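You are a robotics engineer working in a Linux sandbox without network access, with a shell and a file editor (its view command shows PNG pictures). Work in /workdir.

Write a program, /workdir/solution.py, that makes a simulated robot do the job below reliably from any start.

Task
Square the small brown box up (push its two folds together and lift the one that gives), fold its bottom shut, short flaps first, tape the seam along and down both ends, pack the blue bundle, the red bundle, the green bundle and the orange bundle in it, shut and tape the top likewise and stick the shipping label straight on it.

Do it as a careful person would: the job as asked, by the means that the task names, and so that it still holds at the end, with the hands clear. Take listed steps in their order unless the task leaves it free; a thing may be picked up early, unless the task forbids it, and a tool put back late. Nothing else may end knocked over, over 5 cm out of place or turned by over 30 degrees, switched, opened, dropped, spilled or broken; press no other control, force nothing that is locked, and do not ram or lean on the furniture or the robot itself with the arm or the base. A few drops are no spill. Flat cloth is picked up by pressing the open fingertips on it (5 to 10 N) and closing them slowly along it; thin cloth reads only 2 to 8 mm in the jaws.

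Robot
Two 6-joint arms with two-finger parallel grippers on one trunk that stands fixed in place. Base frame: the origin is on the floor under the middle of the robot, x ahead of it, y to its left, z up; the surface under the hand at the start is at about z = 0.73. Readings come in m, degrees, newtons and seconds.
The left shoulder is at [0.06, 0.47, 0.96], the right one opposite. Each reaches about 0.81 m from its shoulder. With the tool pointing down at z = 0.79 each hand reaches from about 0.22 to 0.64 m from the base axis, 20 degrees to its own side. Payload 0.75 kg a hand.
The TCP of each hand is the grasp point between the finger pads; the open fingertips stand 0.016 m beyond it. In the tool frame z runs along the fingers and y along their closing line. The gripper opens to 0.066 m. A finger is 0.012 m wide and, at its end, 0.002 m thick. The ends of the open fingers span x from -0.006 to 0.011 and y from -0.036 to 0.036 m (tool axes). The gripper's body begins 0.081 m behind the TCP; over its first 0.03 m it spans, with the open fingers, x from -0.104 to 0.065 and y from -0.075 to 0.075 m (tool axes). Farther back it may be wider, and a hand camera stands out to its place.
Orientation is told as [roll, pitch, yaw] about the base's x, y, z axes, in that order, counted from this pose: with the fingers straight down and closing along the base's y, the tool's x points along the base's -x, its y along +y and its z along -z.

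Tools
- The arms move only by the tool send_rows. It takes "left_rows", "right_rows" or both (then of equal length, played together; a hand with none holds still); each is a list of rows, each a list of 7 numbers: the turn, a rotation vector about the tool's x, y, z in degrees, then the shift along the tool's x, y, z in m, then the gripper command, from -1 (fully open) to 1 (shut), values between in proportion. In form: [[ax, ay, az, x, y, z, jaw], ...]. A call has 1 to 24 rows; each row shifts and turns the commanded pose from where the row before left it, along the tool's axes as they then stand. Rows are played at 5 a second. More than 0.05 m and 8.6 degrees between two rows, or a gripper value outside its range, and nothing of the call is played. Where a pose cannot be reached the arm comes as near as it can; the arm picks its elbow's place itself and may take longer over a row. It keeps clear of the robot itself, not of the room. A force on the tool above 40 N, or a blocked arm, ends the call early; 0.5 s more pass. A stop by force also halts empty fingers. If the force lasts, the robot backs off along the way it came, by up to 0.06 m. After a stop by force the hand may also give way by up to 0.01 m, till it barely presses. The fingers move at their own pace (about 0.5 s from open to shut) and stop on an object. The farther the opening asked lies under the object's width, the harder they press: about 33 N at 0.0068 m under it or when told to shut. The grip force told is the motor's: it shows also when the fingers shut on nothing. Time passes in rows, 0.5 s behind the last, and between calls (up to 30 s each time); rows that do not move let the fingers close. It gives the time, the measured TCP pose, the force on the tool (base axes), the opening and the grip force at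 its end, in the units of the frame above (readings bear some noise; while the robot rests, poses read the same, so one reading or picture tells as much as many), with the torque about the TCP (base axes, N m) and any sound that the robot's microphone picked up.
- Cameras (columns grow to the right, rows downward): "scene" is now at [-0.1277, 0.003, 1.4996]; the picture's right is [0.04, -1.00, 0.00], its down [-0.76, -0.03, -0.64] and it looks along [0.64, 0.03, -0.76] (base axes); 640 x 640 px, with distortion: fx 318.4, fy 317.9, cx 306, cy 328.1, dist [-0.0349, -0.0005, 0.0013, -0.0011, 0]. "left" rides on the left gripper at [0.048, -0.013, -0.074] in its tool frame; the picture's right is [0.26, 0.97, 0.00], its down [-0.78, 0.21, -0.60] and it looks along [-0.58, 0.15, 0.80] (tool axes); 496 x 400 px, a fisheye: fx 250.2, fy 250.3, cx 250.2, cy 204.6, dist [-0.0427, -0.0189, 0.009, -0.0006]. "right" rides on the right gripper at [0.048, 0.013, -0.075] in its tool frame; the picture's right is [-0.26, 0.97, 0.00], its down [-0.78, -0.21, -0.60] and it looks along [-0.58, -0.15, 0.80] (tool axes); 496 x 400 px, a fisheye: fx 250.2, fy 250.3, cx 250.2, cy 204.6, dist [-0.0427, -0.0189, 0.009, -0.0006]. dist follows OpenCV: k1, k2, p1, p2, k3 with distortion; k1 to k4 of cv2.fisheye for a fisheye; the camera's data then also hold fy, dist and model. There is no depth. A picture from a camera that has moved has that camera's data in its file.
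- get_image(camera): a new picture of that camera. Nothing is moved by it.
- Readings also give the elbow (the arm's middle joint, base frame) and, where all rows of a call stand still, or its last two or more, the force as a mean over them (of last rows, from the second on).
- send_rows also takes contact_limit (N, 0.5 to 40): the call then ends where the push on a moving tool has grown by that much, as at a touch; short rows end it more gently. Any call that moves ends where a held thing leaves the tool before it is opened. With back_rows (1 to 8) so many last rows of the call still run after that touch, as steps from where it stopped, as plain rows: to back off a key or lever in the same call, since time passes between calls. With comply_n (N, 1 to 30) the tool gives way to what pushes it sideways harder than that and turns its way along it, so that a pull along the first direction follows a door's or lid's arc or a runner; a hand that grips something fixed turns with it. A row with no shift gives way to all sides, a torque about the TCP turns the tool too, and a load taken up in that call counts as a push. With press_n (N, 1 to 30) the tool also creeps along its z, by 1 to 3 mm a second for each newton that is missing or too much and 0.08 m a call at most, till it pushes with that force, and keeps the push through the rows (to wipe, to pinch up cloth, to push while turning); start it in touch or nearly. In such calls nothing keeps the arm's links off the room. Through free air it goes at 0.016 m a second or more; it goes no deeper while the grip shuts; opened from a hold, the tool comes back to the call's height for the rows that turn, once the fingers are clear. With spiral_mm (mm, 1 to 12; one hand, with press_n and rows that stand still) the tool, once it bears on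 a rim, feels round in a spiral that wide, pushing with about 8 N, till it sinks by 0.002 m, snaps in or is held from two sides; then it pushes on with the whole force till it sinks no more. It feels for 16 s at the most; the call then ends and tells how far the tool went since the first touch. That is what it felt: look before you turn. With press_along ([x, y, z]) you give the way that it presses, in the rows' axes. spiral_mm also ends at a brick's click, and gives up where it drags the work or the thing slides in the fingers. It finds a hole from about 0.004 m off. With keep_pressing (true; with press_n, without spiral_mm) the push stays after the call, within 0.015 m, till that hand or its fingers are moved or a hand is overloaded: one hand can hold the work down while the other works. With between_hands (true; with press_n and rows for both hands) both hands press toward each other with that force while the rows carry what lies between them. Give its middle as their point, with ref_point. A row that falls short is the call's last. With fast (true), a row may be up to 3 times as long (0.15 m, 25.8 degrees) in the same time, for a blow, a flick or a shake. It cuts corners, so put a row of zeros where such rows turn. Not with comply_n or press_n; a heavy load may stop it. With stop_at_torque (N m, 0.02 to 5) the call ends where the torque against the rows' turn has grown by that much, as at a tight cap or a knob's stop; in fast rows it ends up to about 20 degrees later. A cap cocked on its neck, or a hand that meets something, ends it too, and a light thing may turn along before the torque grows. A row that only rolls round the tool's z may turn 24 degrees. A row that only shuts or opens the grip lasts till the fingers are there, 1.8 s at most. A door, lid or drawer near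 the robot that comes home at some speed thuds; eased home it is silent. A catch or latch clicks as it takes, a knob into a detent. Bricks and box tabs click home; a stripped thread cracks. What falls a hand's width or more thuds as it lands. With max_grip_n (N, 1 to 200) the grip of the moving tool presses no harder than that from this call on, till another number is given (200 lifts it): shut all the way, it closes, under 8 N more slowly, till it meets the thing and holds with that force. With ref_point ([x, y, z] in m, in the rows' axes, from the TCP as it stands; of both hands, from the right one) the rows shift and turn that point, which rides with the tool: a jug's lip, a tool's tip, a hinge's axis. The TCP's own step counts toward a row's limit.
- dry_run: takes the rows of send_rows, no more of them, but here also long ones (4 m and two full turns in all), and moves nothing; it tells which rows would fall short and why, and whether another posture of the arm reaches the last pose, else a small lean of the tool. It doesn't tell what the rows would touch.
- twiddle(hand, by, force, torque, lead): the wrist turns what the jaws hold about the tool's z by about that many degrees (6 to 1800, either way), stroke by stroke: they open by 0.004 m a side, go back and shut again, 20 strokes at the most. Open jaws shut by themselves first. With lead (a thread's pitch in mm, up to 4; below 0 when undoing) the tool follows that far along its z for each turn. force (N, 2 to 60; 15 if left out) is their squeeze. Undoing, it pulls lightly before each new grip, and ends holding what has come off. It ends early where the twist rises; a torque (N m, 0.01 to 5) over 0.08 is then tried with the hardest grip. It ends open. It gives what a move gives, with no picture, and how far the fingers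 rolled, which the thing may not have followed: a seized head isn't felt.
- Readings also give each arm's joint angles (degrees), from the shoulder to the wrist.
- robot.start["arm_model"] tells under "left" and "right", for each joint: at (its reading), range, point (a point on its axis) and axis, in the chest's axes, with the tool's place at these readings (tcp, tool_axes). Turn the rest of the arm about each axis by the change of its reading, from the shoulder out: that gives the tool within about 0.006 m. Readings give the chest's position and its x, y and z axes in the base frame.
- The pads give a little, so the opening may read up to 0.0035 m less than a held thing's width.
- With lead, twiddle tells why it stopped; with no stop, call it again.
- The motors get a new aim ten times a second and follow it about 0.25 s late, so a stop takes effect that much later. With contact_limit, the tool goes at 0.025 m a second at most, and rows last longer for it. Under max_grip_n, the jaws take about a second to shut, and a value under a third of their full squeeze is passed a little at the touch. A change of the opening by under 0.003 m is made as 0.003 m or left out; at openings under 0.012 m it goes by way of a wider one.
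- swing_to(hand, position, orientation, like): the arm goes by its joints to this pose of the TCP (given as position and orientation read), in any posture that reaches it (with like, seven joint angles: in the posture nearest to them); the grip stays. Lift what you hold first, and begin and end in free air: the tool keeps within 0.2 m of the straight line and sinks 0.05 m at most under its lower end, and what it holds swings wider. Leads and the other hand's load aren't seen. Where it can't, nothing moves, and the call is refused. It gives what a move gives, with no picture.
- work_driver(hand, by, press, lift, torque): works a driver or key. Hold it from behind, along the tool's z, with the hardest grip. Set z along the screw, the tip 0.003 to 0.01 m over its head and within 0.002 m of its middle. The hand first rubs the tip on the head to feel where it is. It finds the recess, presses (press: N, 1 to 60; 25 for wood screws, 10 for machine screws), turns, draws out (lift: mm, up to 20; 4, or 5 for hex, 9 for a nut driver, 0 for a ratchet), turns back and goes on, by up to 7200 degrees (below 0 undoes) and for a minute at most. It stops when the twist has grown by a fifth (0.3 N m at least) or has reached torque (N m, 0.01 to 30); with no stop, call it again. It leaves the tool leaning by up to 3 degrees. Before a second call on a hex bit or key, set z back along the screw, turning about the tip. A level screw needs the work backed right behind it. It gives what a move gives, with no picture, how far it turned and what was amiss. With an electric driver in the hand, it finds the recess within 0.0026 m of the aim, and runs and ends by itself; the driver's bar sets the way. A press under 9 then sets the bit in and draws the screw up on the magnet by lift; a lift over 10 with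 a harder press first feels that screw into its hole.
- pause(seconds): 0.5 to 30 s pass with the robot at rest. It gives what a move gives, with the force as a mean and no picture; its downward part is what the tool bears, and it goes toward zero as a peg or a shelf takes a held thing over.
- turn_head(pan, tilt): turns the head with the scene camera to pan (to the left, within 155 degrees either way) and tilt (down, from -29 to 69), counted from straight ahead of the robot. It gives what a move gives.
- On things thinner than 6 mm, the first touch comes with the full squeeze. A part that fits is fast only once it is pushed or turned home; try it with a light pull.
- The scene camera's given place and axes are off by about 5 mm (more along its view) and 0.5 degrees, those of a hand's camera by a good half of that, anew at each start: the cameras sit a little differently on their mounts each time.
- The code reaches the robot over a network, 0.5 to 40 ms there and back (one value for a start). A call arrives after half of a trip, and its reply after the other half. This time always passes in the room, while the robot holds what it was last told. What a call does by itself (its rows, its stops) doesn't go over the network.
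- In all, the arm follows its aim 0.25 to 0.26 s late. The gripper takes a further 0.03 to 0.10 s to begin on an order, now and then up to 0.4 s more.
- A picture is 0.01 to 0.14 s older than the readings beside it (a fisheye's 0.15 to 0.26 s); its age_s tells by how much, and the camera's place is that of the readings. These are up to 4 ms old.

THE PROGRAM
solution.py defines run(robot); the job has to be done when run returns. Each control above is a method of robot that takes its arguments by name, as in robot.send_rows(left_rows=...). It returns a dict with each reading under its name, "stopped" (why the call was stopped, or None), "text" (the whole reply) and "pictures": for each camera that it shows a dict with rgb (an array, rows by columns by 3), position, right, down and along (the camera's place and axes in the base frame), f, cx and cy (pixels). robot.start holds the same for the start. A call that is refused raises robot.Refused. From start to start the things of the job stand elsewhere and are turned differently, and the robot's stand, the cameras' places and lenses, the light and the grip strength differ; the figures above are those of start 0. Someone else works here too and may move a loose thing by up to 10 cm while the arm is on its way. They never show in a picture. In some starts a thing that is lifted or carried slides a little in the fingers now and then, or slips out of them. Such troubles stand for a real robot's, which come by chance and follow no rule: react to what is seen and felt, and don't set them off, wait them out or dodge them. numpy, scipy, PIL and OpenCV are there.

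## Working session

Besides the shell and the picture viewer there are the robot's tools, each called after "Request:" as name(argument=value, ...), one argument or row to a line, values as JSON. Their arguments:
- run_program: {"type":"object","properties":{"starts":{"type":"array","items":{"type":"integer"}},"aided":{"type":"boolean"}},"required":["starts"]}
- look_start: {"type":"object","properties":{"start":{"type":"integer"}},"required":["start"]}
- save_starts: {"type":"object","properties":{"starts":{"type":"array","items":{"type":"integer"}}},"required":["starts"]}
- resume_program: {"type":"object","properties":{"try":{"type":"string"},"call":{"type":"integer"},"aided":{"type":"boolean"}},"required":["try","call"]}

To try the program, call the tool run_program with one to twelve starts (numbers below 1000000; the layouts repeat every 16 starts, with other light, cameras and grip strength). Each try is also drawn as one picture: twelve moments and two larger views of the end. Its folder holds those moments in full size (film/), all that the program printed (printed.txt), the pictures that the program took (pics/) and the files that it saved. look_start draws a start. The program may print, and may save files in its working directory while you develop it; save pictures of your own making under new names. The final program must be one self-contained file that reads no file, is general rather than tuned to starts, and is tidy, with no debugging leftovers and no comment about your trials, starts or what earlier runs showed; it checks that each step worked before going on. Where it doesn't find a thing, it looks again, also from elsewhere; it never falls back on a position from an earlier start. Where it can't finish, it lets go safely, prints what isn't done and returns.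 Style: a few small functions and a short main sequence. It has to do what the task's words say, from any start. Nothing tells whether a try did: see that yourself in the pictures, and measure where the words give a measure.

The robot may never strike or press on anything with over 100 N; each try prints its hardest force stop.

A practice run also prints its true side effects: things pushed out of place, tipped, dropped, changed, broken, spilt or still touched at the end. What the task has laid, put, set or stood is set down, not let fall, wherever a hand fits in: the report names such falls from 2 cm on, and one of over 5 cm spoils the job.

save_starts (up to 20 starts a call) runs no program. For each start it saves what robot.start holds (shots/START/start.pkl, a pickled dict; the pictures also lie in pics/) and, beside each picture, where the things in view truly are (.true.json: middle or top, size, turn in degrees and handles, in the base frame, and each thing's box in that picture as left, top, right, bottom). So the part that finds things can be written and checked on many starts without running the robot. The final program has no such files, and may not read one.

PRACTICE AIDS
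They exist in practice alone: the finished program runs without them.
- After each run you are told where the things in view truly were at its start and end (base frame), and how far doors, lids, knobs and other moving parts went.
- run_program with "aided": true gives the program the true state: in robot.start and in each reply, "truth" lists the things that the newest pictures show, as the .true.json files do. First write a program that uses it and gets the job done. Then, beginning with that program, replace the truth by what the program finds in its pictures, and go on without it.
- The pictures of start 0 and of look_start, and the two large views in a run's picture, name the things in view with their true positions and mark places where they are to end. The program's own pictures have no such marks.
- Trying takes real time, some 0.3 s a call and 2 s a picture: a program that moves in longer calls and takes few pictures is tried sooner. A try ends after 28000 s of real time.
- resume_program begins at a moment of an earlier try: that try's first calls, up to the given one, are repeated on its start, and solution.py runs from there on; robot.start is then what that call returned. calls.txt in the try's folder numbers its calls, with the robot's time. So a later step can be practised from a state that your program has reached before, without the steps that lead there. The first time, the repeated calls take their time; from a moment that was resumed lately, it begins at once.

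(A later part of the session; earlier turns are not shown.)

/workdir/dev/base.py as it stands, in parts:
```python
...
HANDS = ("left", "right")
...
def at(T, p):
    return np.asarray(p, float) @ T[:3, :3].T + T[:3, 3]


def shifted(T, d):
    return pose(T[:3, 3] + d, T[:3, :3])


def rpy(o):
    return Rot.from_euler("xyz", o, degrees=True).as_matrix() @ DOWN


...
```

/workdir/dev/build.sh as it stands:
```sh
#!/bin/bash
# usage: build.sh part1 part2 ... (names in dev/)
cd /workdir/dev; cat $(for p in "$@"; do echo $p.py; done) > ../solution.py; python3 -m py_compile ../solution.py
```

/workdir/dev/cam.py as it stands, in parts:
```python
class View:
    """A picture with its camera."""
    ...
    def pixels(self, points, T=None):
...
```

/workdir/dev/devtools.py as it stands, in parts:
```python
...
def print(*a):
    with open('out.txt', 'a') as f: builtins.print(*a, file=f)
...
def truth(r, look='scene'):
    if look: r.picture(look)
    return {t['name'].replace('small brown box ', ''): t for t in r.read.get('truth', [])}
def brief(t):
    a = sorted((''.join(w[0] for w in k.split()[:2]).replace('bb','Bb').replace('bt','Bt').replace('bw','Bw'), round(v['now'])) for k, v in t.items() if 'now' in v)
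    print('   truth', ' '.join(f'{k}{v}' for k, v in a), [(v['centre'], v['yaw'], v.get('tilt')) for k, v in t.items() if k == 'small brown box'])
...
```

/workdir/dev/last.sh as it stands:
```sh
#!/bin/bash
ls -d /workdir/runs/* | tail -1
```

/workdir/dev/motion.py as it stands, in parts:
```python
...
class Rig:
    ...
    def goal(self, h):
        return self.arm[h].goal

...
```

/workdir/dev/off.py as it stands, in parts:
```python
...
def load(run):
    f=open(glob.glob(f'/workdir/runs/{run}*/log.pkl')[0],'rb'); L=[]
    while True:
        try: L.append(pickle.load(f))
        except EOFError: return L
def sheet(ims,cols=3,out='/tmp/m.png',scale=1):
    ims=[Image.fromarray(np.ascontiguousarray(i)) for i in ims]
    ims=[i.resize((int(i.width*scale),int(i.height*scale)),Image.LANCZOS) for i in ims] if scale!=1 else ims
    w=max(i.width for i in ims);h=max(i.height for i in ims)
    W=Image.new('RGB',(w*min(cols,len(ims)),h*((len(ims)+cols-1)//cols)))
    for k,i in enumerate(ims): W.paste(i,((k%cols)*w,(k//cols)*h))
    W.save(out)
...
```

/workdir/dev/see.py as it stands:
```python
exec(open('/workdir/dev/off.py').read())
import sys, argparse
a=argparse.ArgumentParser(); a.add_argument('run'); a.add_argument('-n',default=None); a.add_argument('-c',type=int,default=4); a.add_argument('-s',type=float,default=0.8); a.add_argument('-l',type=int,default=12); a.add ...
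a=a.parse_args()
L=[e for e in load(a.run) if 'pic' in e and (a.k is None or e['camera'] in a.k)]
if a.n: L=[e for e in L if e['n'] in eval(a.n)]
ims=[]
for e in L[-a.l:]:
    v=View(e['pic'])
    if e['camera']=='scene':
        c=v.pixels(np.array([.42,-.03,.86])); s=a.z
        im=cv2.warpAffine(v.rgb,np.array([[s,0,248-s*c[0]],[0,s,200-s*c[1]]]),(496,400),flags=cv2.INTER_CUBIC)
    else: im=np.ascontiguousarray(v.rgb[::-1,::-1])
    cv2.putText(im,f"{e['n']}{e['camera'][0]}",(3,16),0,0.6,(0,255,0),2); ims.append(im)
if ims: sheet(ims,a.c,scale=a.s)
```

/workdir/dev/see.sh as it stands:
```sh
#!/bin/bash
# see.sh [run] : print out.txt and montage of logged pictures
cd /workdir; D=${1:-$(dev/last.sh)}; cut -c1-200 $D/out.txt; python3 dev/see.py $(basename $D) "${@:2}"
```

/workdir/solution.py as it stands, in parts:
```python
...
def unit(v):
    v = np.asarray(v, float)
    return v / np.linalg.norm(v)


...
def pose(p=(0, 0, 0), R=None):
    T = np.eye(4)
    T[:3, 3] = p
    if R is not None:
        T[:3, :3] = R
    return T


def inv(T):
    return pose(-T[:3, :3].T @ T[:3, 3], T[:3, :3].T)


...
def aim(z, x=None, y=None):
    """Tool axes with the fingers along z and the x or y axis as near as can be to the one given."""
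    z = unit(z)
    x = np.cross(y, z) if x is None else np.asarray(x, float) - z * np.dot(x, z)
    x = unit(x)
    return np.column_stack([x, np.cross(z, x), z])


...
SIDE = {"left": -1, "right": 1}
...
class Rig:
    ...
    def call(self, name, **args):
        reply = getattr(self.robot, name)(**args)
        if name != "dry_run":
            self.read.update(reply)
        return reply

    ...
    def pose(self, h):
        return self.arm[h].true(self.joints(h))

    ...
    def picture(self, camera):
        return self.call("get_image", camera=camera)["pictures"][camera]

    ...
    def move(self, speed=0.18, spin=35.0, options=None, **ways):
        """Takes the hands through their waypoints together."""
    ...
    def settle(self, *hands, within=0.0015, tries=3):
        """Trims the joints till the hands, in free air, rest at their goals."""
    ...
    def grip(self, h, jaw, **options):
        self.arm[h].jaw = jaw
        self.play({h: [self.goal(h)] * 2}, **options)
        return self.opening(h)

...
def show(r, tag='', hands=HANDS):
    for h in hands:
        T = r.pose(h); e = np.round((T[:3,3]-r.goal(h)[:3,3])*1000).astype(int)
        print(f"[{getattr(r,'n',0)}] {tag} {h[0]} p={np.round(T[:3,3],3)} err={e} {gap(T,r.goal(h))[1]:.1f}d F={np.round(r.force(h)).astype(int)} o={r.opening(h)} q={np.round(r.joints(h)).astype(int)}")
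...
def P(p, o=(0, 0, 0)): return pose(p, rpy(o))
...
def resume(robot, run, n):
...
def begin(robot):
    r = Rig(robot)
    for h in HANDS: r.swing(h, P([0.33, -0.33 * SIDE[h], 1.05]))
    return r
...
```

Request:
resume_program(
  try="008_start2",
  call=12,
  aided=true,
)

```text
start 2: the program ran to its end; ended at 25 s after 22 calls; force stops 0; side effects: ship left is still touched; picture: runs/009_start2/film.png
truly, at the start (base frame, m): small brown box middle [0.446, 0.022, 0.732], turned -90.0 degrees; blue bundle middle [0.331, 0.26, 0.78], turned -88.0 degrees; small brown box inside top [0.391, 0.022, 0.816], turned -90.0 degrees; red bundle middle [0.433, 0.305, 0.78], turned 116.0 degrees; green bundle middle [0.531, 0.269, 0.78], turned -101.0 degrees; orange bundle middle [0.657, 0.312, 0.78], turned -161.0 degrees; shipping label middle [0.521, -0.34, 0.805], turned -90.0 degrees; small brown box back bottom flap middle [0.343, -0.142, 0.741], turned to 0.0 degrees (shut 90.0, open 0.0); small brown box back wall middle [0.446, -0.142, 0.741], turned to 178.0 degrees (shut 90.0, open 0.0); small brown box front bottom flap middle [0.343, 0.022, 0.732], turned to 0.0 degrees (shut 90.0, open 0.0); small brown box left bottom flap middle [0.347, 0.05, 0.739], turned to 0.0 degrees (shut 90.0, open 0.0); small brown box left wall middle [0.446, 0.05, 0.739], turned to 2.0 degrees (shut 90.0, open 0.0); small brown box back top flap middle [0.549, -0.142, 0.741], turned to 0.0 degrees (shut 90.0, open 0.0); small brown box front top flap middle [0.549, 0.022, 0.732], turned to 0.0 degrees (shut 90.0, open 0.0); small brown box left top flap middle [0.545, 0.05, 0.739], turned to 0.0 degrees (shut 90.0, open 0.0); label feeder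 middle [0.547, -0.34, 0.767], turned -90.0 degrees
truly, at the end (base frame, m): small brown box middle [0.453, 0.034, 0.732], turned -87.0 degrees; blue bundle middle [0.331, 0.26, 0.78], turned -88.0 degrees; small brown box inside top [0.399, 0.031, 0.816], turned -87.0 degrees; red bundle middle [0.433, 0.305, 0.78], turned 116.0 degrees; green bundle middle [0.531, 0.269, 0.78], turned -101.0 degrees; orange bundle middle [0.657, 0.312, 0.78], turned -161.0 degrees; shipping label middle [0.521, -0.34, 0.805], turned -90.0 degrees; small brown box left wall middle [0.452, 0.062, 0.739], turned to 2.0 degrees (shut 90.0, open 0.0); small brown box right wall middle [0.463, -0.158, 0.735], turned to 2.0 degrees (shut 90.0, open 0.0); small brown box right bottom flap middle [0.364, -0.163, 0.735], turned to -0.0 degrees (shut 90.0, open 0.0); small brown box left bottom flap middle [0.353, 0.057, 0.739], turned to 0.0 degrees (shut 90.0, open 0.0); small brown box back wall middle [0.461, -0.13, 0.741], turned to 178.0 degrees (shut 90.0, open 0.0); small brown box back bottom flap middle [0.359, -0.136, 0.741], turned to 0.0 degrees (shut 90.0, open 0.0); small brown box front bottom flap middle [0.351, 0.029, 0.732], turned to 0.0 degrees (shut 90.0, open 0.0); small brown box left top flap middle [0.55, 0.067, 0.739], turned to 0.0 degrees (shut 90.0, open 0.0); label feeder middle [0.547, -0.34, 0.767], turned -90.0 degrees
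truly, parts that move: small brown box back bottom flap turns from 90 (shut) to 0 (open) degrees: 0 at the start, 0 to 0 on the way, 0 at the end; small brown box back wall turns from 90 (shut) to 0 (open) degrees: 178 at the start, 178 to 178 on the way, 178 at the end; small brown box front bottom flap turns from 90 (shut) to 0 (open) degrees: 0 at the start, 0 to 0 on the way, 0 at the end; small brown box left bottom flap turns from 90 (shut) to 0 (open) degrees: 0 at the start, 0 to 0 on the way, 0 at the end; small brown box left wall turns from 90 (shut) to 0 (open) degrees: 2 at the start, 2 to 2 on the way, 2 at the end; small brown box back top flap turns from 90 (shut) to 0 (open) degrees: 0 at the start, 0 to 0 on the way, 0 at the end; small brown box front top flap turns from 90 (shut) to 0 (open) degrees: 0 at the start, 0 to 0 on the way, 0 at the end; small brown box left top flap turns from 90 (shut) to 0 (open) degrees: 0 at the start, 0 to 0 on the way, 0 at the end
```

```bash
cd /workdir; dev/see.sh "" -l 8
```

```text
[13] push l p=[0.432 0.148 0.748] err=[ 9 14  0] 1.0d F=[-3 10  4] o=0.066 q=[ 41  45  82  -1  53 -48]
[13] push r p=[ 0.419 -0.252  0.751] err=[  9 -19  -1] 2.0d F=[ -4 -14   5] o=0.0 q=[ 25  32 110  23  34 -82]
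   truth Bb0 Bw178 fb0 lb0 lt0 lw2 rb0 rw2 [([0.452, 0.031, 0.732], -89.0, 0)]
[15] push l p=[0.431 0.149 0.748] err=[15 25  0] 2.0d F=[-6 18  7] o=0.066 q=[ 41  45  82  -1  54 -47]
[15] push r p=[ 0.421 -0.251  0.751] err=[ 16 -28   0] 2.8d F=[ -1 -15   7] o=0.0 q=[ 25  32 110  23  33 -81]
   truth Bb0 Bw178 fb0 lb0 lt0 lw2 rb0 rw2 [([0.452, 0.033, 0.732], -88.0, 0)]
[17] push l p=[0.43  0.149 0.748] err=[21 35  0] 2.9d F=[-8 24 10] o=0.066 q=[ 42  45  82  -2  55 -46]
[17] push r p=[ 0.422 -0.251  0.751] err=[ 22 -37   0] 4.0d F=[ -1 -21  10] o=0.0 q=[ 26  32 110  23  33 -79]
   truth Bb0 Bw178 fb0 lb0 lt0 lw2 rb0 rw2 [([0.451, 0.033, 0.732], -88.0, 0)]
[21] push l p=[0.43  0.15  0.748] err=[28 46  0] 3.9d F=[-9 30 14] o=0.066 q=[ 42  46  81  -3  56 -45]
[21] push r p=[ 0.422 -0.25   0.751] err=[ 27 -47   0] 4.9d F=[ -4 -28  14] o=0.0 q=[ 26  32 109  22  33 -77]
   truth Bb0 Bw178 fb0 lb0 lt0 lw2 rb0 rw2 [([0.451, 0.033, 0.732], -88.0, 0)]
   STOP 23 stopped in row 3 (right hand): the arm was blocked (hand on something outside); the commanded p
[23] push l p=[0.43  0.149 0.748] err=[0 0 0] 0.0d F=[ 2 -1  1] o=0.066 q=[ 42  46  80  -3  57 -44]
[23] push r p=[ 0.422 -0.251  0.751] err=[0 0 0] 0.0d F=[0 0 0] o=0.0 q=[ 26  32 109  21  33 -76]
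   truth Bb0 Bw178 fb0 lb0 lt0 lw2 rb0 rw2 [([0.451, 0.033, 0.732], -88.0, 0)]
[27] lift l p=[0.43  0.149 0.748] err=[0 0 0] 0.1d F=[ 3 -2  1] o=0.066 q=[ 42  46  80  -3  57 -44]
[27] lift r p=[ 0.426 -0.249  0.762] err=[4 2 6] 1.3d F=[ 1 -1 -5] o=0.0 q=[ 26  31 109  21  33 -76]
   truth Bb0 Bw178 fb0 lb0 lt0 lw2 rb0 rw2 [([0.453, 0.034, 0.732], -87.0, 0)]
[29] lift l p=[0.43  0.149 0.748] err=[0 0 0] 0.1d F=[ 1 -2  0] o=0.066 q=[ 42  46  80  -3  57 -44]
[29] lift r p=[ 0.427 -0.248  0.768] err=[5 3 7] 1.4d F=[ 0 -1 -5] o=0.0 q=[ 26  30 109  21  34 -76]
   truth Bb0 Bw178 fb0 lb0 lt0 lw2 rb0 rw2 [([0.453, 0.034, 0.732], -87.0, 0)]
[31] lift l p=[0.43  0.149 0.748] err=[0 0 0] 0.1d F=[ 1 -2  1] o=0.066 q=[ 42  46  80  -3  57 -44]
[31] lift r p=[ 0.427 -0.248  0.779] err=[4 3 8] 1.5d F=[ 1  0 -5] o=0.0 q=[ 26  29 109  20  35 -75]
   truth Bb0 Bw178 fb0 lb0 lt0 lw2 rb0 rw2 [([0.453, 0.034, 0.732], -87.0, 0)]
```

View /tmp/m.png

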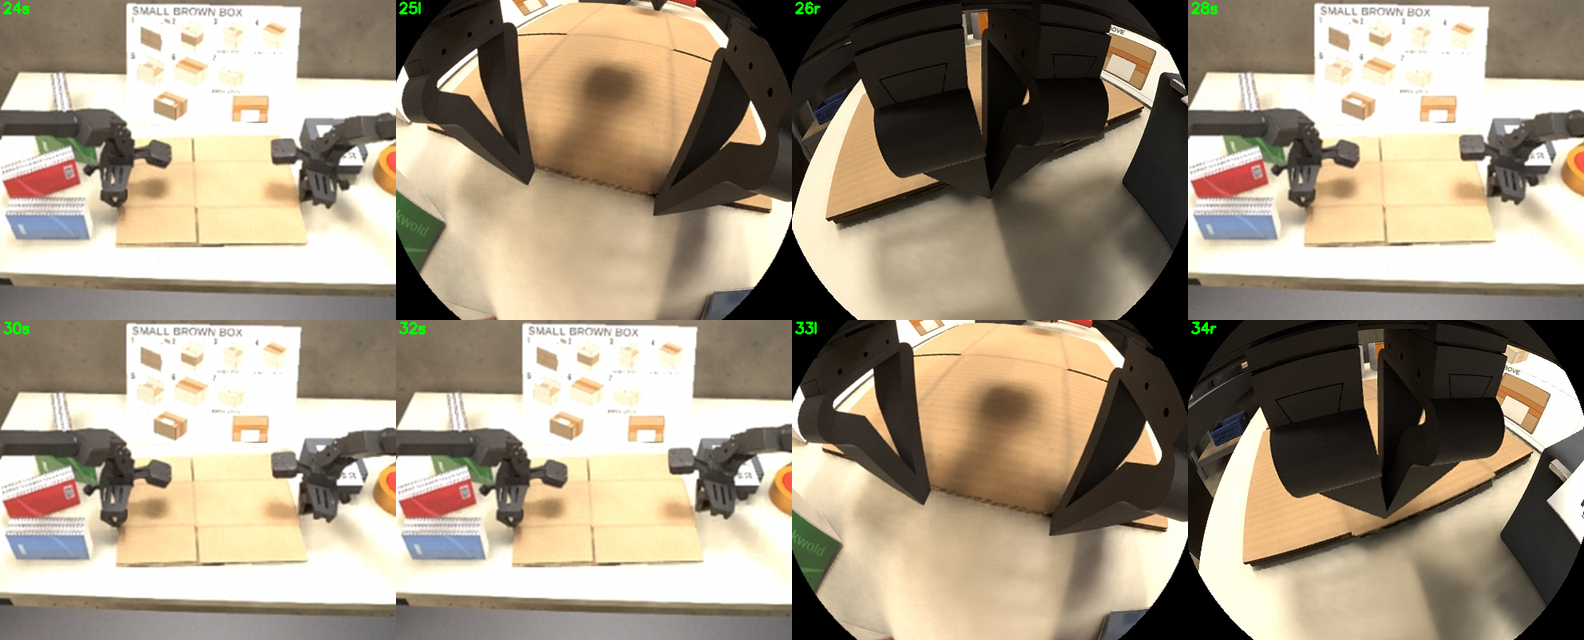

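```bash
cd /workdir
cat > dev/e5.py <<'EOF'
def camera_at(h, c, target, up):
    """tool pose that puts the camera at c looking at target"""
    s=SIDE[h]
    C=pose([0.048,0.013*s,-0.0745], Rot.from_matrix(np.array([[-0.26*s,0.97,0],[-0.78,-0.21*s,-0.6],[-0.58,-0.15*s,0.8]]).T).as_matrix())
    a=unit(np.array(target)-c); W=aim(a,y=up)
    return pose(c,W)@inv(C)
def run(robot):
    r = begin(robot)
    G=np.array([0.36,-0.08,1.0])
    r.move(left=camera_at('left',G+[0,0.21,0.02],G+[0,0,0.04],Z)); r.settle('left')
    for yaw in [0,90,180]:
        r.move(right=[P(G,[0,0,max(0,yaw-45)]),P(G,[0,0,yaw])]); r.settle('right')
        for jaw in [-1,1]:
            r.grip('right',jaw); r.call('pause',seconds=0.5); r.picture('left'); show(r)
            if yaw==0: r.picture('right')
EOF
dev/build.sh base motion devtools e5
```

```text
(no output)
```

Request:
run_program(
  starts=[6],
)

```text
start 6: the program ran to its end; ended at 37 s after 36 calls; force stops 0; side effects: none; picture: runs/010_start6/film.png
truly, at the start (base frame, m): blue bundle middle [0.312, 0.346, 0.78], turned 113.0 degrees; small brown box inside top [0.391, 0.073, 0.816], turned -90.0 degrees; red bundle middle [0.409, 0.339, 0.78], turned 91.0 degrees; green bundle middle [0.501, 0.31, 0.78], turned -89.0 degrees; orange bundle middle [0.611, 0.317, 0.78], turned -138.0 degrees; shipping label middle [0.521, -0.29, 0.805], turned -90.0 degrees; small brown box back bottom flap middle [0.343, -0.092, 0.741], turned to 0.0 degrees (shut 90.0, open 0.0); small brown box front bottom flap middle [0.343, 0.073, 0.732], turned to 0.0 degrees (shut 90.0, open 0.0); small brown box back wall middle [0.446, -0.092, 0.741], turned to 178.0 degrees (shut 90.0, open 0.0); small brown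 box left bottom flap middle [0.347, 0.1, 0.739], turned to 0.0 degrees (shut 90.0, open 0.0); small brown box left wall middle [0.446, 0.1, 0.739], turned to 2.0 degrees (shut 90.0, open 0.0); small brown box back top flap middle [0.549, -0.092, 0.741], turned to 0.0 degrees (shut 90.0, open 0.0); small brown box front top flap middle [0.549, 0.073, 0.732], turned to 0.0 degrees (shut 90.0, open 0.0); small brown box left top flap middle [0.545, 0.1, 0.739], turned to 0.0 degrees (shut 90.0, open 0.0); label feeder middle [0.547, -0.29, 0.767], turned -90.0 degrees; leaflet middle [0.735, -0.01, 0.863], turned -90.0 degrees
truly, at the end (base frame, m): blue bundle middle [0.312, 0.346, 0.78], turned 113.0 degrees; small brown box inside top [0.391, 0.073, 0.816], turned -90.0 degrees; red bundle middle [0.409, 0.339, 0.78], turned 91.0 degrees; green bundle middle [0.501, 0.31, 0.78], turned -89.0 degrees; orange bundle middle [0.611, 0.317, 0.78], turned -138.0 degrees; shipping label middle [0.521, -0.29, 0.805], turned -90.0 degrees; small brown box back bottom flap middle [0.343, -0.092, 0.741], turned to 0.0 degrees (shut 90.0, open 0.0); small brown box back wall middle [0.446, -0.092, 0.741], turned to 178.0 degrees (shut 90.0, open 0.0); small brown box left bottom flap middle [0.347, 0.1, 0.739], turned to 0.0 degrees (shut 90.0, open 0.0); small brown box front bottom flap middle [0.343, 0.073, 0.732], turned to 0.0 degrees (shut 90.0, open 0.0); small brown box left wall middle [0.446, 0.1, 0.739], turned to 2.0 degrees (shut 90.0, open 0.0); small brown box back top flap middle [0.549, -0.092, 0.741], turned to 0.0 degrees (shut 90.0, open 0.0); small brown box left top flap middle [0.545, 0.1, 0.739], turned to 0.0 degrees (shut 90.0, open 0.0); small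 brown box front top flap middle [0.549, 0.073, 0.732], turned to 0.0 degrees (shut 90.0, open 0.0); label feeder middle [0.547, -0.29, 0.767], turned -90.0 degrees; leaflet middle [0.735, -0.01, 0.863], turned -90.0 degrees
truly, parts that move: small brown box back bottom flap turns from 90 (shut) to 0 (open) degrees: 0 at the start, 0 to 0 on the way, 0 at the end; small brown box front bottom flap turns from 90 (shut) to 0 (open) degrees: 0 at the start, 0 to 0 on the way, 0 at the end; small brown box back wall turns from 90 (shut) to 0 (open) degrees: 178 at the start, 178 to 178 on the way, 178 at the end; small brown box left bottom flap turns from 90 (shut) to 0 (open) degrees: 0 at the start, 0 to 0 on the way, 0 at the end; small brown box left wall turns from 90 (shut) to 0 (open) degrees: 2 at the start, 2 to 2 on the way, 2 at the end; small brown box back top flap turns from 90 (shut) to 0 (open) degrees: 0 at the start, 0 to 0 on the way, 0 at the end; small brown box front top flap turns from 90 (shut) to 0 (open) degrees: 0 at the start, 0 to 0 on the way, 0 at the end; small brown box left top flap turns from 90 (shut) to 0 (open) degrees: 0 at the start, 0 to 0 on the way, 0 at the end
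```

```bash
cd /workdir; cat > /tmp/t.py <<'EOF'
exec(open('/workdir/dev/off.py').read())
L=[e for e in load('010') if e.get('camera')=='left']
ims=[]
for e in L:
    v=View(e['pic']); T=pose(e['read']['right_position'],rpy(e['read']['right_orientation']))
    c=at(inv(T),v.T[:3,3]); ax=0 if abs(c[1])>abs(c[0]) else 1
    u,w=np.meshgrid(np.arange(-0.13,0.13,0.0004),np.arange(-0.22,0.03,0.0004))
    Pt=np.zeros(u.shape+(3,)); Pt[...,ax]=u; Pt[...,2]=w
    px=v.pixels(at(T,Pt)).astype(np.float32)
    im=cv2.remap(v.rgb,px[...,0],px[...,1],cv2.INTER_CUBIC); im=(255*(im/255.)**0.55).astype(np.uint8)
    for k in np.arange(-0.12,0.125,0.02):
        for m in np.arange(-0.22,0.03,0.02): cv2.circle(im,(round((k+.13)/.0004),round((m+.22)/.0004)),2 if abs(k)>1e-6 and abs(m)>1e-6 else 3,(0,255,0) if abs(k)>1e-6 and abs(m)>1e-6 else (255,0,0),-1)
    cv2.putText(im,f"{'xy'[ax]} -> cam {np.round(c,2)}",(3,16),0,0.6,(0,255,0),2); ims.append(im)
sheet([ims[i] for i in (0,2,4,1,3,5)],3)
EOF
python3 /tmp/t.py; tail -3 runs/010*/out.txt
```

```text
[33]  r p=[ 0.359 -0.08   0.999] err=[-1  0 -1] 0.4d F=[4 4 2] o=0.0656 q=[  52   27   63    0   90 -127]
[36]  l p=[0.36  0.038 1.025] err=[ 0 -3  1] 0.5d F=[-1  2  1] o=0.0659 q=[  41   12  100   68   44 -106]
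[36]  r p=[ 0.359 -0.081  0.998] err=[-1 -1 -2] 0.4d F=[4 7 2] o=0.0 q=[  52   27   63    0   90 -127]
```

View /tmp/m.png

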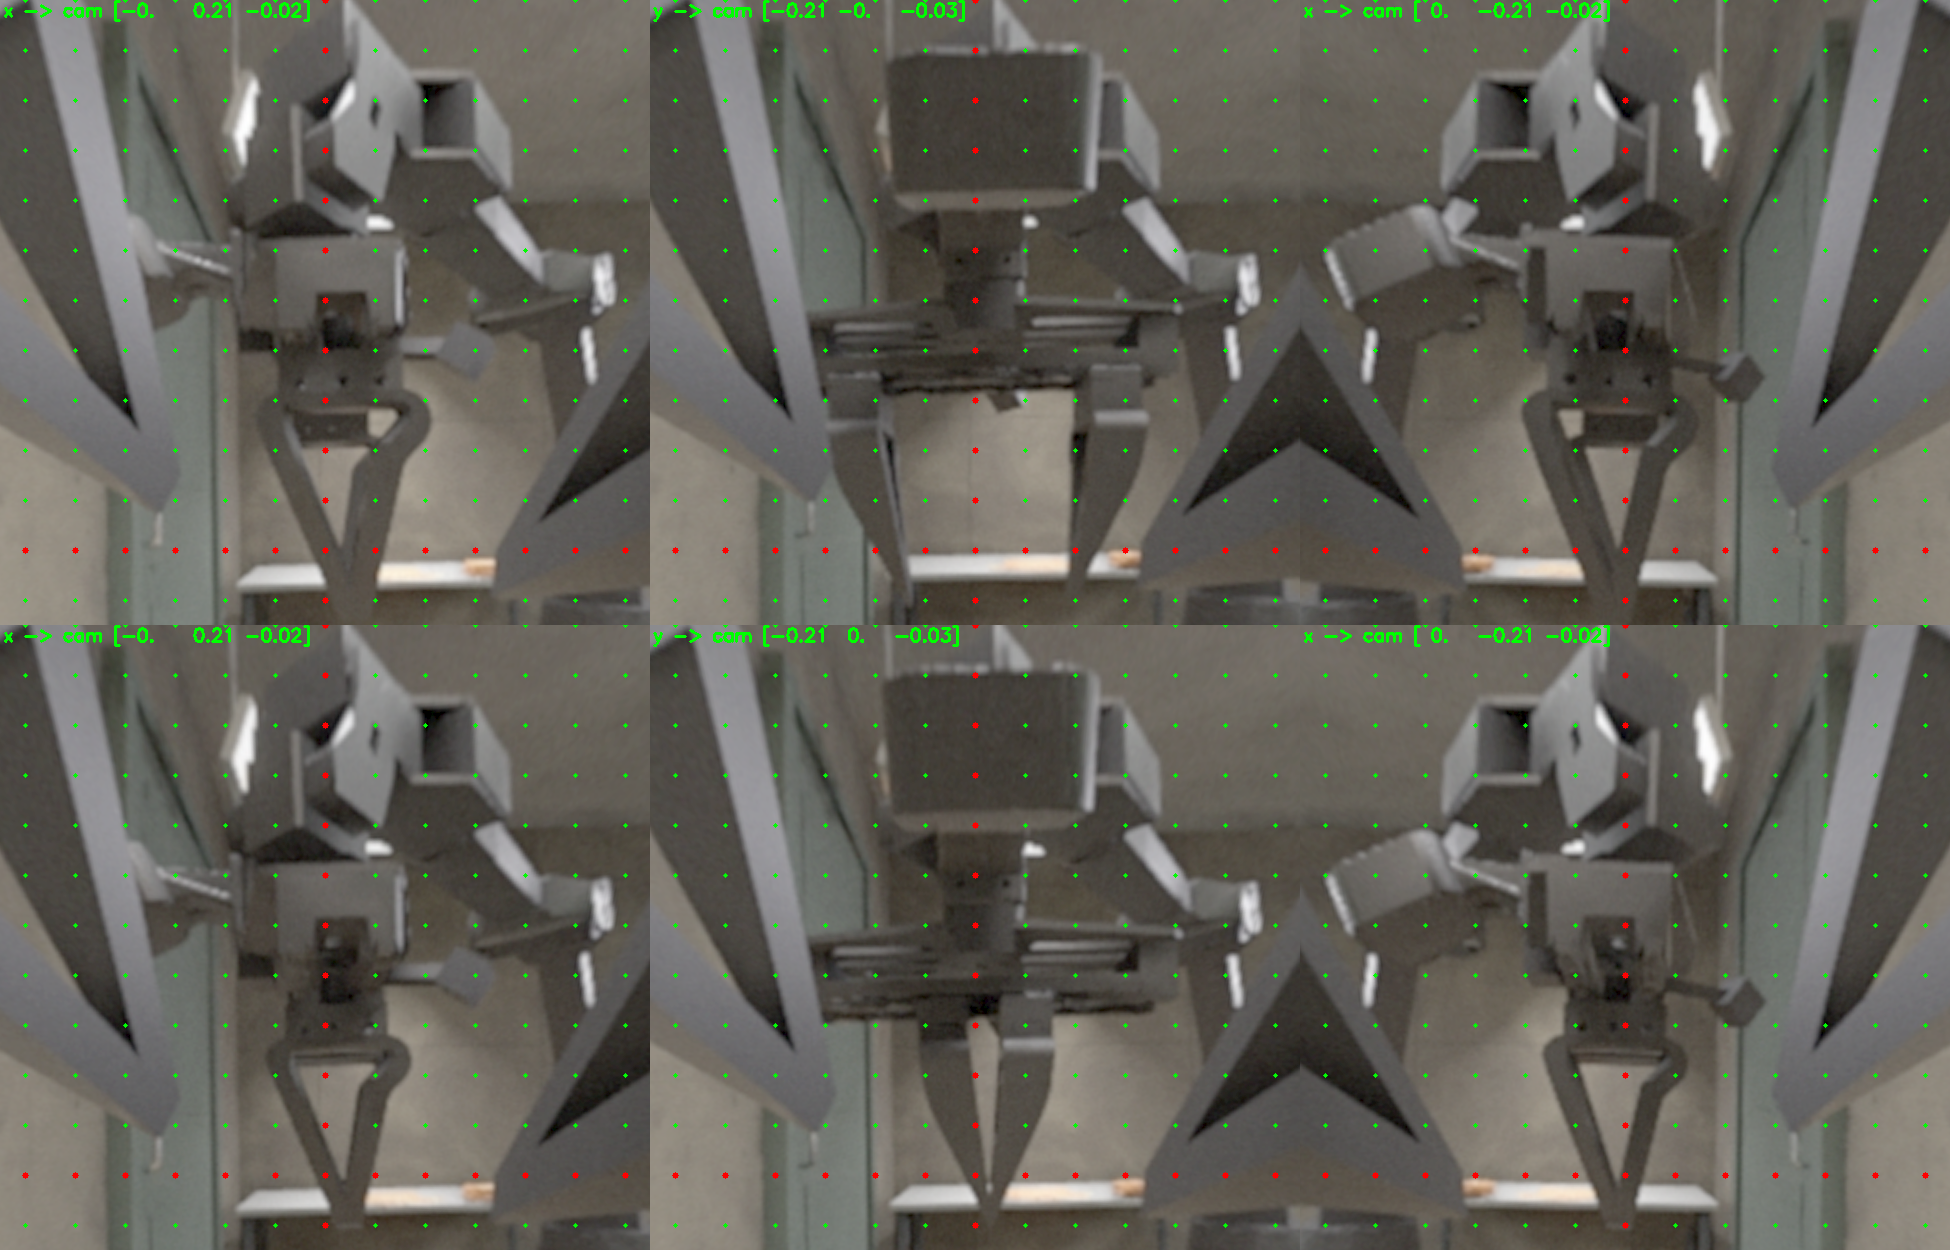

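```bash
cd /workdir
cat > dev/e6.py <<'EOF'
def hook(h, p, a=17):
    s=SIDE[h]; R=rpy([s*a,0,0])
    return pose(np.array(p)-R@[0.003,-s*0.033,0.016],R)
def run(robot):
    r = begin(robot)
    x=0.425; yl=0.132; yr=-0.253
    r.move(left=hook('left',[x,yl+0.008,0.9]), right=hook('right',[x,yr-0.008,0.85]))
    r.move(left=hook('left',[x,yl+0.008,0.76]), right=hook('right',[x,yr-0.008,0.76]),speed=0.1); r.settle(*HANDS)
    for zl,zr in [(0.7335,0.7393),(0.7320,0.7375),(0.735,0.7375),(0.7320,0.741)]:
        r.move(left=hook('left',[x,yl+0.008,zl]), right=hook('right',[x,yr-0.008,zr]),speed=0.03); show(r,'at')
        for d in [0.002,0.015,0.03,0.045]:
            r.move(left=hook('left',[x-0.6*d,yl-d,zl]), right=hook('right',[x-0.5*d,yr+d,zr]),speed=0.03)
            t=truth(r); 
            if d==0.002: r.picture('left'); r.picture('right')
            if t['left wall']['now']>2.05: brief(t); show(r); 
            if t['left wall']['now']>4: break
        print(zl,zr,t['left wall']['now']); show(r)
        r.move(right=shifted(r.goal('right'),[0,0,0.012]),speed=0.02); t=truth(r); brief(t); show(r)
        r.picture('right')
        if t['left wall']['now']>4: break
        r.move(right=shifted(r.goal('right'),[0,0,-0.012]),speed=0.02)
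        r.move(left=hook('left',[x,yl+0.008,zl]), right=hook('right',[x,yr-0.008,zr]),speed=0.03)
EOF
dev/build.sh base motion devtools e6
```

```text
(no output)
```

Request:
run_program(
  starts=[15],
  aided=true,
)

```text
start 15: the program ran to its end; ended at 53 s after 71 calls; force stops 0; side effects: ship left is still touched; picture: runs/011_start15/film.png
truly, at the start (base frame, m): small brown box middle [0.446, 0.022, 0.732], turned -90.0 degrees; blue bundle middle [0.291, 0.351, 0.78], turned -101.0 degrees; small brown box inside top [0.391, 0.022, 0.816], turned -90.0 degrees; red bundle middle [0.411, 0.281, 0.78], turned -86.0 degrees; green bundle middle [0.484, 0.33, 0.78], turned -79.0 degrees; orange bundle middle [0.586, 0.354, 0.78], turned 112.0 degrees; shipping label middle [0.521, -0.34, 0.805], turned -90.0 degrees; small brown box left bottom flap middle [0.347, 0.05, 0.739], turned to 0.0 degrees (shut 90.0, open 0.0); small brown box front bottom flap middle [0.343, 0.022, 0.732], turned to 0.0 degrees (shut 90.0, open 0.0); small brown box left wall middle [0.446, 0.05, 0.739], turned to 2.0 degrees (shut 90.0, open 0.0); small brown box back bottom flap middle [0.343, -0.142, 0.741], turned to 0.0 degrees (shut 90.0, open 0.0); small brown box back wall middle [0.446, -0.142, 0.741], turned to 178.0 degrees (shut 90.0, open 0.0); small brown box left top flap middle [0.545, 0.05, 0.739], turned to 0.0 degrees (shut 90.0, open 0.0); small brown box front top flap middle [0.549, 0.022, 0.732], turned to 0.0 degrees (shut 90.0, open 0.0); small brown box back top flap middle [0.549, -0.142, 0.741], turned to 0.0 degrees (shut 90.0, open 0.0); leaflet middle [0.735, -0.06, 0.863], turned -90.0 degrees
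truly, at the end (base frame, m): blue bundle middle [0.291, 0.351, 0.78], turned -101.0 degrees; small brown box inside top [0.408, 0.098, 0.816], turned -102.0 degrees; red bundle middle [0.404, 0.285, 0.78], turned -79.0 degrees; green bundle middle [0.484, 0.33, 0.78], turned -79.0 degrees; orange bundle middle [0.586, 0.354, 0.78], turned 112.0 degrees; shipping label middle [0.521, -0.34, 0.805], turned -90.0 degrees; small brown box left wall middle [0.467, 0.113, 0.739], turned to 2.0 degrees (shut 90.0, open 0.0); small brown box left bottom flap middle [0.37, 0.134, 0.738], turned to 0.0 degrees (shut 90.0, open 0.0); small brown box front bottom flap middle [0.361, 0.108, 0.732], turned to 0.0 degrees (shut 90.0, open 0.0); small brown box right wall middle [0.421, -0.102, 0.735], turned to 2.0 degrees (shut 90.0, open 0.0); small brown box left top flap middle [0.563, 0.093, 0.738], turned to 0.0 degrees (shut 90.0, open 0.0); small brown box front top flap middle [0.561, 0.065, 0.732], turned to 0.0 degrees (shut 90.0, open 0.0); small brown box right top flap middle [0.518, -0.122, 0.735], turned to -0.0 degrees (shut 90.0, open 0.0); small brown box back wall middle [0.427, -0.075, 0.741], turned to 178.0 degrees (shut 90.0, open 0.0); label feeder middle [0.547, -0.34, 0.767], turned -90.0 degrees; small brown box back top flap middle [0.527, -0.096, 0.741], turned to 0.0 degrees (shut 90.0, open 0.0)
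truly, parts that move: small brown box left bottom flap turns from 90 (shut) to 0 (open) degrees: 0 at the start, 0 to 0 on the way, 0 at the end; small brown box front bottom flap turns from 90 (shut) to 0 (open) degrees: 0 at the start, 0 to 0 on the way, 0 at the end; small brown box left wall turns from 90 (shut) to 0 (open) degrees: 2 at the start, 2 to 2 on the way, 2 at the end; small brown box back bottom flap turns from 90 (shut) to 0 (open) degrees: 0 at the start, 0 to 0 on the way, 0 at the end; small brown box back wall turns from 90 (shut) to 0 (open) degrees: 178 at the start, 178 to 178 on the way, 178 at the end; small brown box left top flap turns from 90 (shut) to 0 (open) degrees: 0 at the start, 0 to 0 on the way, 0 at the end; small brown box front top flap turns from 90 (shut) to 0 (open) degrees: 0 at the start, 0 to 0 on the way, 0 at the end; small brown box back top flap turns from 90 (shut) to 0 (open) degrees: 0 at the start, 0 to 0 on the way, 0 at the end
```

```bash
cd /workdir; dev/see.sh "" -l 8 -k left,right
```

```text
[8] at l p=[0.435 0.108 0.782] err=[ 7 -5 23] 2.1d F=[-7  4 24] o=0.066 q=[39 39 88 20 41 26]
[8] at r p=[ 0.427 -0.235  0.764] err=[-1 -1  0] 0.2d F=[0 1 3] o=0.066 q=[ 26  32 107  27  36   5]
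0.7335 0.7393 2.0
[18]  l p=[0.411 0.066 0.765] err=[10  6  6] 1.1d F=[-4  8  5] o=0.066 q=[45 44 83 18 42 34]
[18]  r p=[ 0.41  -0.189  0.763] err=[ 4 -8 -2] 1.1d F=[-5 -8  2] o=0.066 q=[ 33  33 105  25  35  14]
   truth Bb0 Bt0 Bw178 fb0 ft0 lb0 lt0 lw2 [([0.455, 0.053, 0.732], -95.0, 0)]
[20]  l p=[0.409 0.063 0.765] err=[8 3 6] 0.7d F=[-4  6  6] o=0.066 q=[45 44 83 18 42 34]
[20]  r p=[ 0.407 -0.182  0.776] err=[ 1 -1  0] 0.3d F=[ 1  0 -4] o=0.066 q=[ 34  32 104  24  37  16]
[24] at l p=[0.43  0.109 0.764] err=[ 2 -4  7] 0.9d F=[ 2 -5  3] o=0.0658 q=[39 41 88 21 41 24]
[24] at r p=[ 0.428 -0.232  0.764] err=[0 2 2] 0.6d F=[1 1 2] o=0.066 q=[ 26  32 107  27  36   4]
0.732 0.7375 2.0
[34]  l p=[0.418 0.07  0.764] err=[17 10  7] 1.8d F=[-4 10  8] o=0.066 q=[44 44 83 17 41 34]
[34]  r p=[ 0.414 -0.196  0.758] err=[  9 -14  -4] 1.6d F=[ -5 -11   2] o=0.066 q=[ 32  34 105  24  35  14]
   truth Bb0 Bt0 Bw178 fb0 lb0 lt0 lw2 rb0 rt0 rw2 []
[36]  l p=[0.417 0.069 0.765] err=[16  9  8] 1.6d F=[-3  9 13] o=0.066 q=[44 44 83 17 42 34]
[36]  r p=[ 0.412 -0.193  0.767] err=[  6 -12  -8] 1.3d F=[ 2 -5 -8] o=0.066 q=[ 32  33 105  24  36  15]
[40] at l p=[0.429 0.112 0.765] err=[ 1 -1  5] 0.5d F=[ 4 -4 -3] o=0.066 q=[39 41 88 20 41 25]
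[40] at r p=[ 0.428 -0.233  0.761] err=[ 0  1 -1] 0.1d F=[ 6  4 -4] o=0.066 q=[ 26  33 106  27  36   5]
0.735 0.7375 2.0
[50]  l p=[0.415 0.068 0.765] err=[14  8  5] 1.1d F=[-4  9  6] o=0.066 q=[44 44 83 18 42 33]
[50]  r p=[ 0.411 -0.189  0.76 ] err=[ 6 -8 -3] 1.1d F=[-5 -8  3] o=0.066 q=[ 33  34 105  25  34  14]
   truth Bb0 Bt0 Bw178 fb0 lb0 lt0 lw2 rb0 rt0 rw2 []
[52]  l p=[0.412 0.066 0.766] err=[11  6  6] 0.8d F=[-4  9 11] o=0.066 q=[45 44 83 17 42 33]
[52]  r p=[ 0.407 -0.188  0.767] err=[ 2 -7 -7] 1.0d F=[ 3 -4 -9] o=0.066 q=[ 33  33 105  24  36  15]
[56] at l p=[0.431 0.11  0.765] err=[ 3 -3  8] 0.9d F=[-1 -1  7] o=0.0658 q=[39 41 88 21 41 25]
[56] at r p=[ 0.427 -0.232  0.764] err=[-1  2 -2] 0.3d F=[ 6  3 -5] o=0.066 q=[ 26  32 106  27  36   5]
0.732 0.741 2.0
[66]  l p=[0.417 0.07  0.765] err=[16  9  8] 1.7d F=[-4  9  7] o=0.066 q=[44 44 83 17 41 33]
[66]  r p=[ 0.411 -0.189  0.763] err=[ 5 -8 -3] 1.1d F=[-6 -9  4] o=0.066 q=[ 33  33 105  24  35  14]
   truth Bb0 Bt0 Bw178 fb0 lb0 lt0 lw2 rb0 rt0 rw2 []
[68]  l p=[0.417 0.069 0.765] err=[16  9  8] 1.5d F=[-4 10 12] o=0.066 q=[44 44 83 17 42 33]
[68]  r p=[ 0.408 -0.188  0.77 ] err=[ 2 -7 -8] 1.1d F=[ 3 -3 -8] o=0.066 q=[ 33  32 105  24  37  15]
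```

View /tmp/m.png

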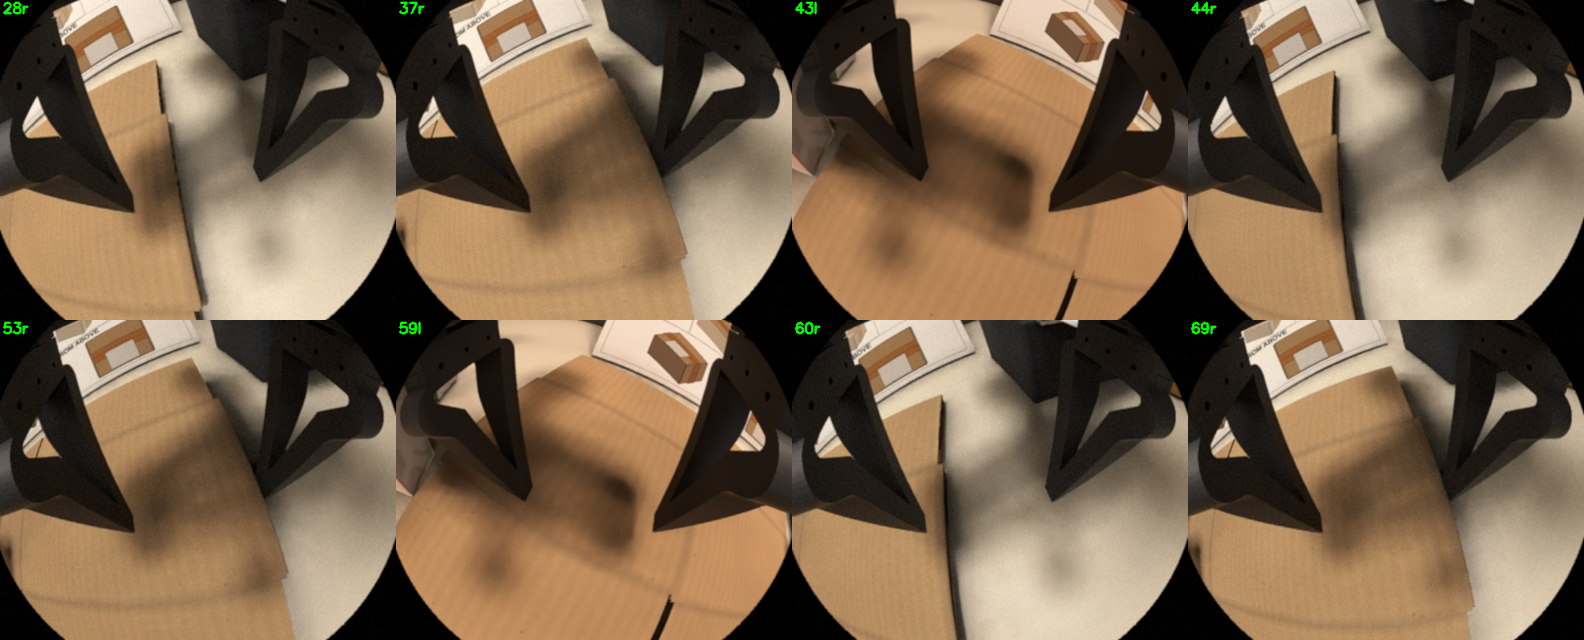

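```bash
cd /workdir; cat > dev/e6.py <<'EOF'
HK=lambda h: np.array([0.003,-SIDE[h]*0.033,0.016])
def hook(h, p, a=14):
    s=SIDE[h]; R=rpy([s*a,0,0])
    return pose(np.array(p)-R@HK(h),R)
def run(robot):
    r = begin(robot)
    x=0.425; yl=0.132; yr=-0.253
    r.move(left=hook('left',[x,yl+0.008,0.9],10), right=hook('right',[x,yr-0.02,0.85],14))
    r.move(left=hook('left',[x,yl+0.008,0.76],10), right=hook('right',[x,yr-0.02,0.76]),speed=0.1); r.settle(*HANDS)
    r.move(left=hook('left',[x,yl+0.008,0.735],10),speed=0.03); r.move(left=hook('left',[x,yl-0.012,0.735],12),speed=0.03); show(r)
    yl-=0.012; yr-=0.012
    r.move(left=hook('left',[x,yl+0.006,0.724],14), right=hook('right',[x,yr-0.008,0.724]),speed=0.02); show(r,'table')
    z0={h:at(r.pose(h),HK(h))[2] for h in HANDS}; print(z0); brief(truth(r))
    for zl,zr in [(0.003,0.009),(0.0015,0.007),(0.004,0.007),(0.002,0.010)]:
        zl+=z0['left']; zr+=z0['right']
        r.move(left=hook('left',[x,yl+0.006,zl]), right=hook('right',[x,yr-0.006,zr]),speed=0.03); r.settle(*HANDS,within=0.001); show(r,'at')
        for d in [0.002,0.015,0.03,0.045]:
            r.move(left=hook('left',[x-0.6*d,yl-d,zl]), right=hook('right',[x-0.5*d,yr+d,zr]),speed=0.03)
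            t=truth(r); 
            if d==0.015: r.picture('left'); r.picture('right')
            if t['left wall']['now']>2.05: brief(t); show(r); 
            if t['left wall']['now']>4: break
        print(zl,zr,t['left wall']['now']); show(r)
        r.move(right=shifted(r.goal('right'),[0,0,0.012]),speed=0.02); t=truth(r); brief(t); show(r)
        r.picture('right')
        if t['left wall']['now']>4: break
        r.move(right=shifted(r.goal('right'),[0,0,-0.012]),speed=0.02)
        r.move(left=hook('left',[x,yl+0.006,zl]), right=hook('right',[x,yr-0.006,zr]),speed=0.03)
EOF
dev/build.sh base motion devtools e6
```

```text
(no output)
```

Request:
run_program(
  starts=[15],
  aided=true,
)

```text
start 15: the program ran to its end; ended at 67 s after 87 calls; force stops 0; side effects: none; picture: runs/012_start15/film.png
truly, at the start (base frame, m): small brown box middle [0.446, 0.022, 0.732], turned -90.0 degrees; blue bundle middle [0.291, 0.351, 0.78], turned -101.0 degrees; small brown box inside top [0.391, 0.022, 0.816], turned -90.0 degrees; red bundle middle [0.411, 0.281, 0.78], turned -86.0 degrees; green bundle middle [0.484, 0.33, 0.78], turned -79.0 degrees; orange bundle middle [0.586, 0.354, 0.78], turned 112.0 degrees; shipping label middle [0.521, -0.34, 0.805], turned -90.0 degrees; small brown box left bottom flap middle [0.347, 0.05, 0.739], turned to 0.0 degrees (shut 90.0, open 0.0); small brown box front bottom flap middle [0.343, 0.022, 0.732], turned to 0.0 degrees (shut 90.0, open 0.0); small brown box left wall middle [0.446, 0.05, 0.739], turned to 2.0 degrees (shut 90.0, open 0.0); small brown box back bottom flap middle [0.343, -0.142, 0.741], turned to 0.0 degrees (shut 90.0, open 0.0); small brown box back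 wall middle [0.446, -0.142, 0.741], turned to 178.0 degrees (shut 90.0, open 0.0); small brown box left top flap middle [0.545, 0.05, 0.739], turned to 0.0 degrees (shut 90.0, open 0.0); small brown box front top flap middle [0.549, 0.022, 0.732], turned to 0.0 degrees (shut 90.0, open 0.0); small brown box back top flap middle [0.549, -0.142, 0.741], turned to 0.0 degrees (shut 90.0, open 0.0); leaflet middle [0.735, -0.06, 0.863], turned -90.0 degrees
truly, at the end (base frame, m): small brown box middle [0.435, 0.012, 0.732], turned -91.0 degrees; blue bundle middle [0.291, 0.351, 0.78], turned -101.0 degrees; small brown box inside top [0.381, 0.013, 0.816], turned -91.0 degrees; red bundle middle [0.411, 0.281, 0.78], turned -86.0 degrees; green bundle middle [0.484, 0.33, 0.78], turned -79.0 degrees; orange bundle middle [0.586, 0.354, 0.78], turned 112.0 degrees; shipping label middle [0.521, -0.34, 0.805], turned -90.0 degrees; small brown box left wall middle [0.436, 0.04, 0.739], turned to 2.0 degrees (shut 90.0, open 0.0); small brown box back wall middle [0.433, -0.153, 0.741], turned to 178.0 degrees (shut 90.0, open 0.0); small brown box left bottom flap middle [0.337, 0.041, 0.739], turned to 0.0 degrees (shut 90.0, open 0.0); small brown box left top flap middle [0.535, 0.038, 0.739], turned to 0.0 degrees (shut 90.0, open 0.0); small brown box front bottom flap middle [0.333, 0.014, 0.732], turned to 0.0 degrees (shut 90.0, open 0.0); small brown box back bottom flap middle [0.331, -0.151, 0.741], turned to 0.0 degrees (shut 90.0, open 0.0); small brown box back top flap middle [0.536, -0.154, 0.741], turned to 0.0 degrees (shut 90.0, open 0.0); small brown box front top flap middle [0.538, 0.011, 0.732], turned to 0.0 degrees (shut 90.0, open 0.0);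 label feeder middle [0.547, -0.34, 0.767], turned -90.0 degrees
truly, parts that move: small brown box left bottom flap turns from 90 (shut) to 0 (open) degrees: 0 at the start, 0 to 0 on the way, 0 at the end; small brown box front bottom flap turns from 90 (shut) to 0 (open) degrees: 0 at the start, 0 to 0 on the way, 0 at the end; small brown box left wall turns from 90 (shut) to 0 (open) degrees: 2 at the start, 2 to 3.6 on the way, 2 at the end; small brown box back bottom flap turns from 90 (shut) to 0 (open) degrees: 0 at the start, 0 to 0 on the way, 0 at the end; small brown box back wall turns from 90 (shut) to 0 (open) degrees: 178 at the start, 176.4 to 178 on the way, 178 at the end; small brown box left top flap turns from 90 (shut) to 0 (open) degrees: 0 at the start, 0 to 0 on the way, 0 at the end; small brown box front top flap turns from 90 (shut) to 0 (open) degrees: 0 at the start, 0 to 0 on the way, 0 at the end; small brown box back top flap turns from 90 (shut) to 0 (open) degrees: 0 at the start, 0 to 0 on the way, 0 at the end
```

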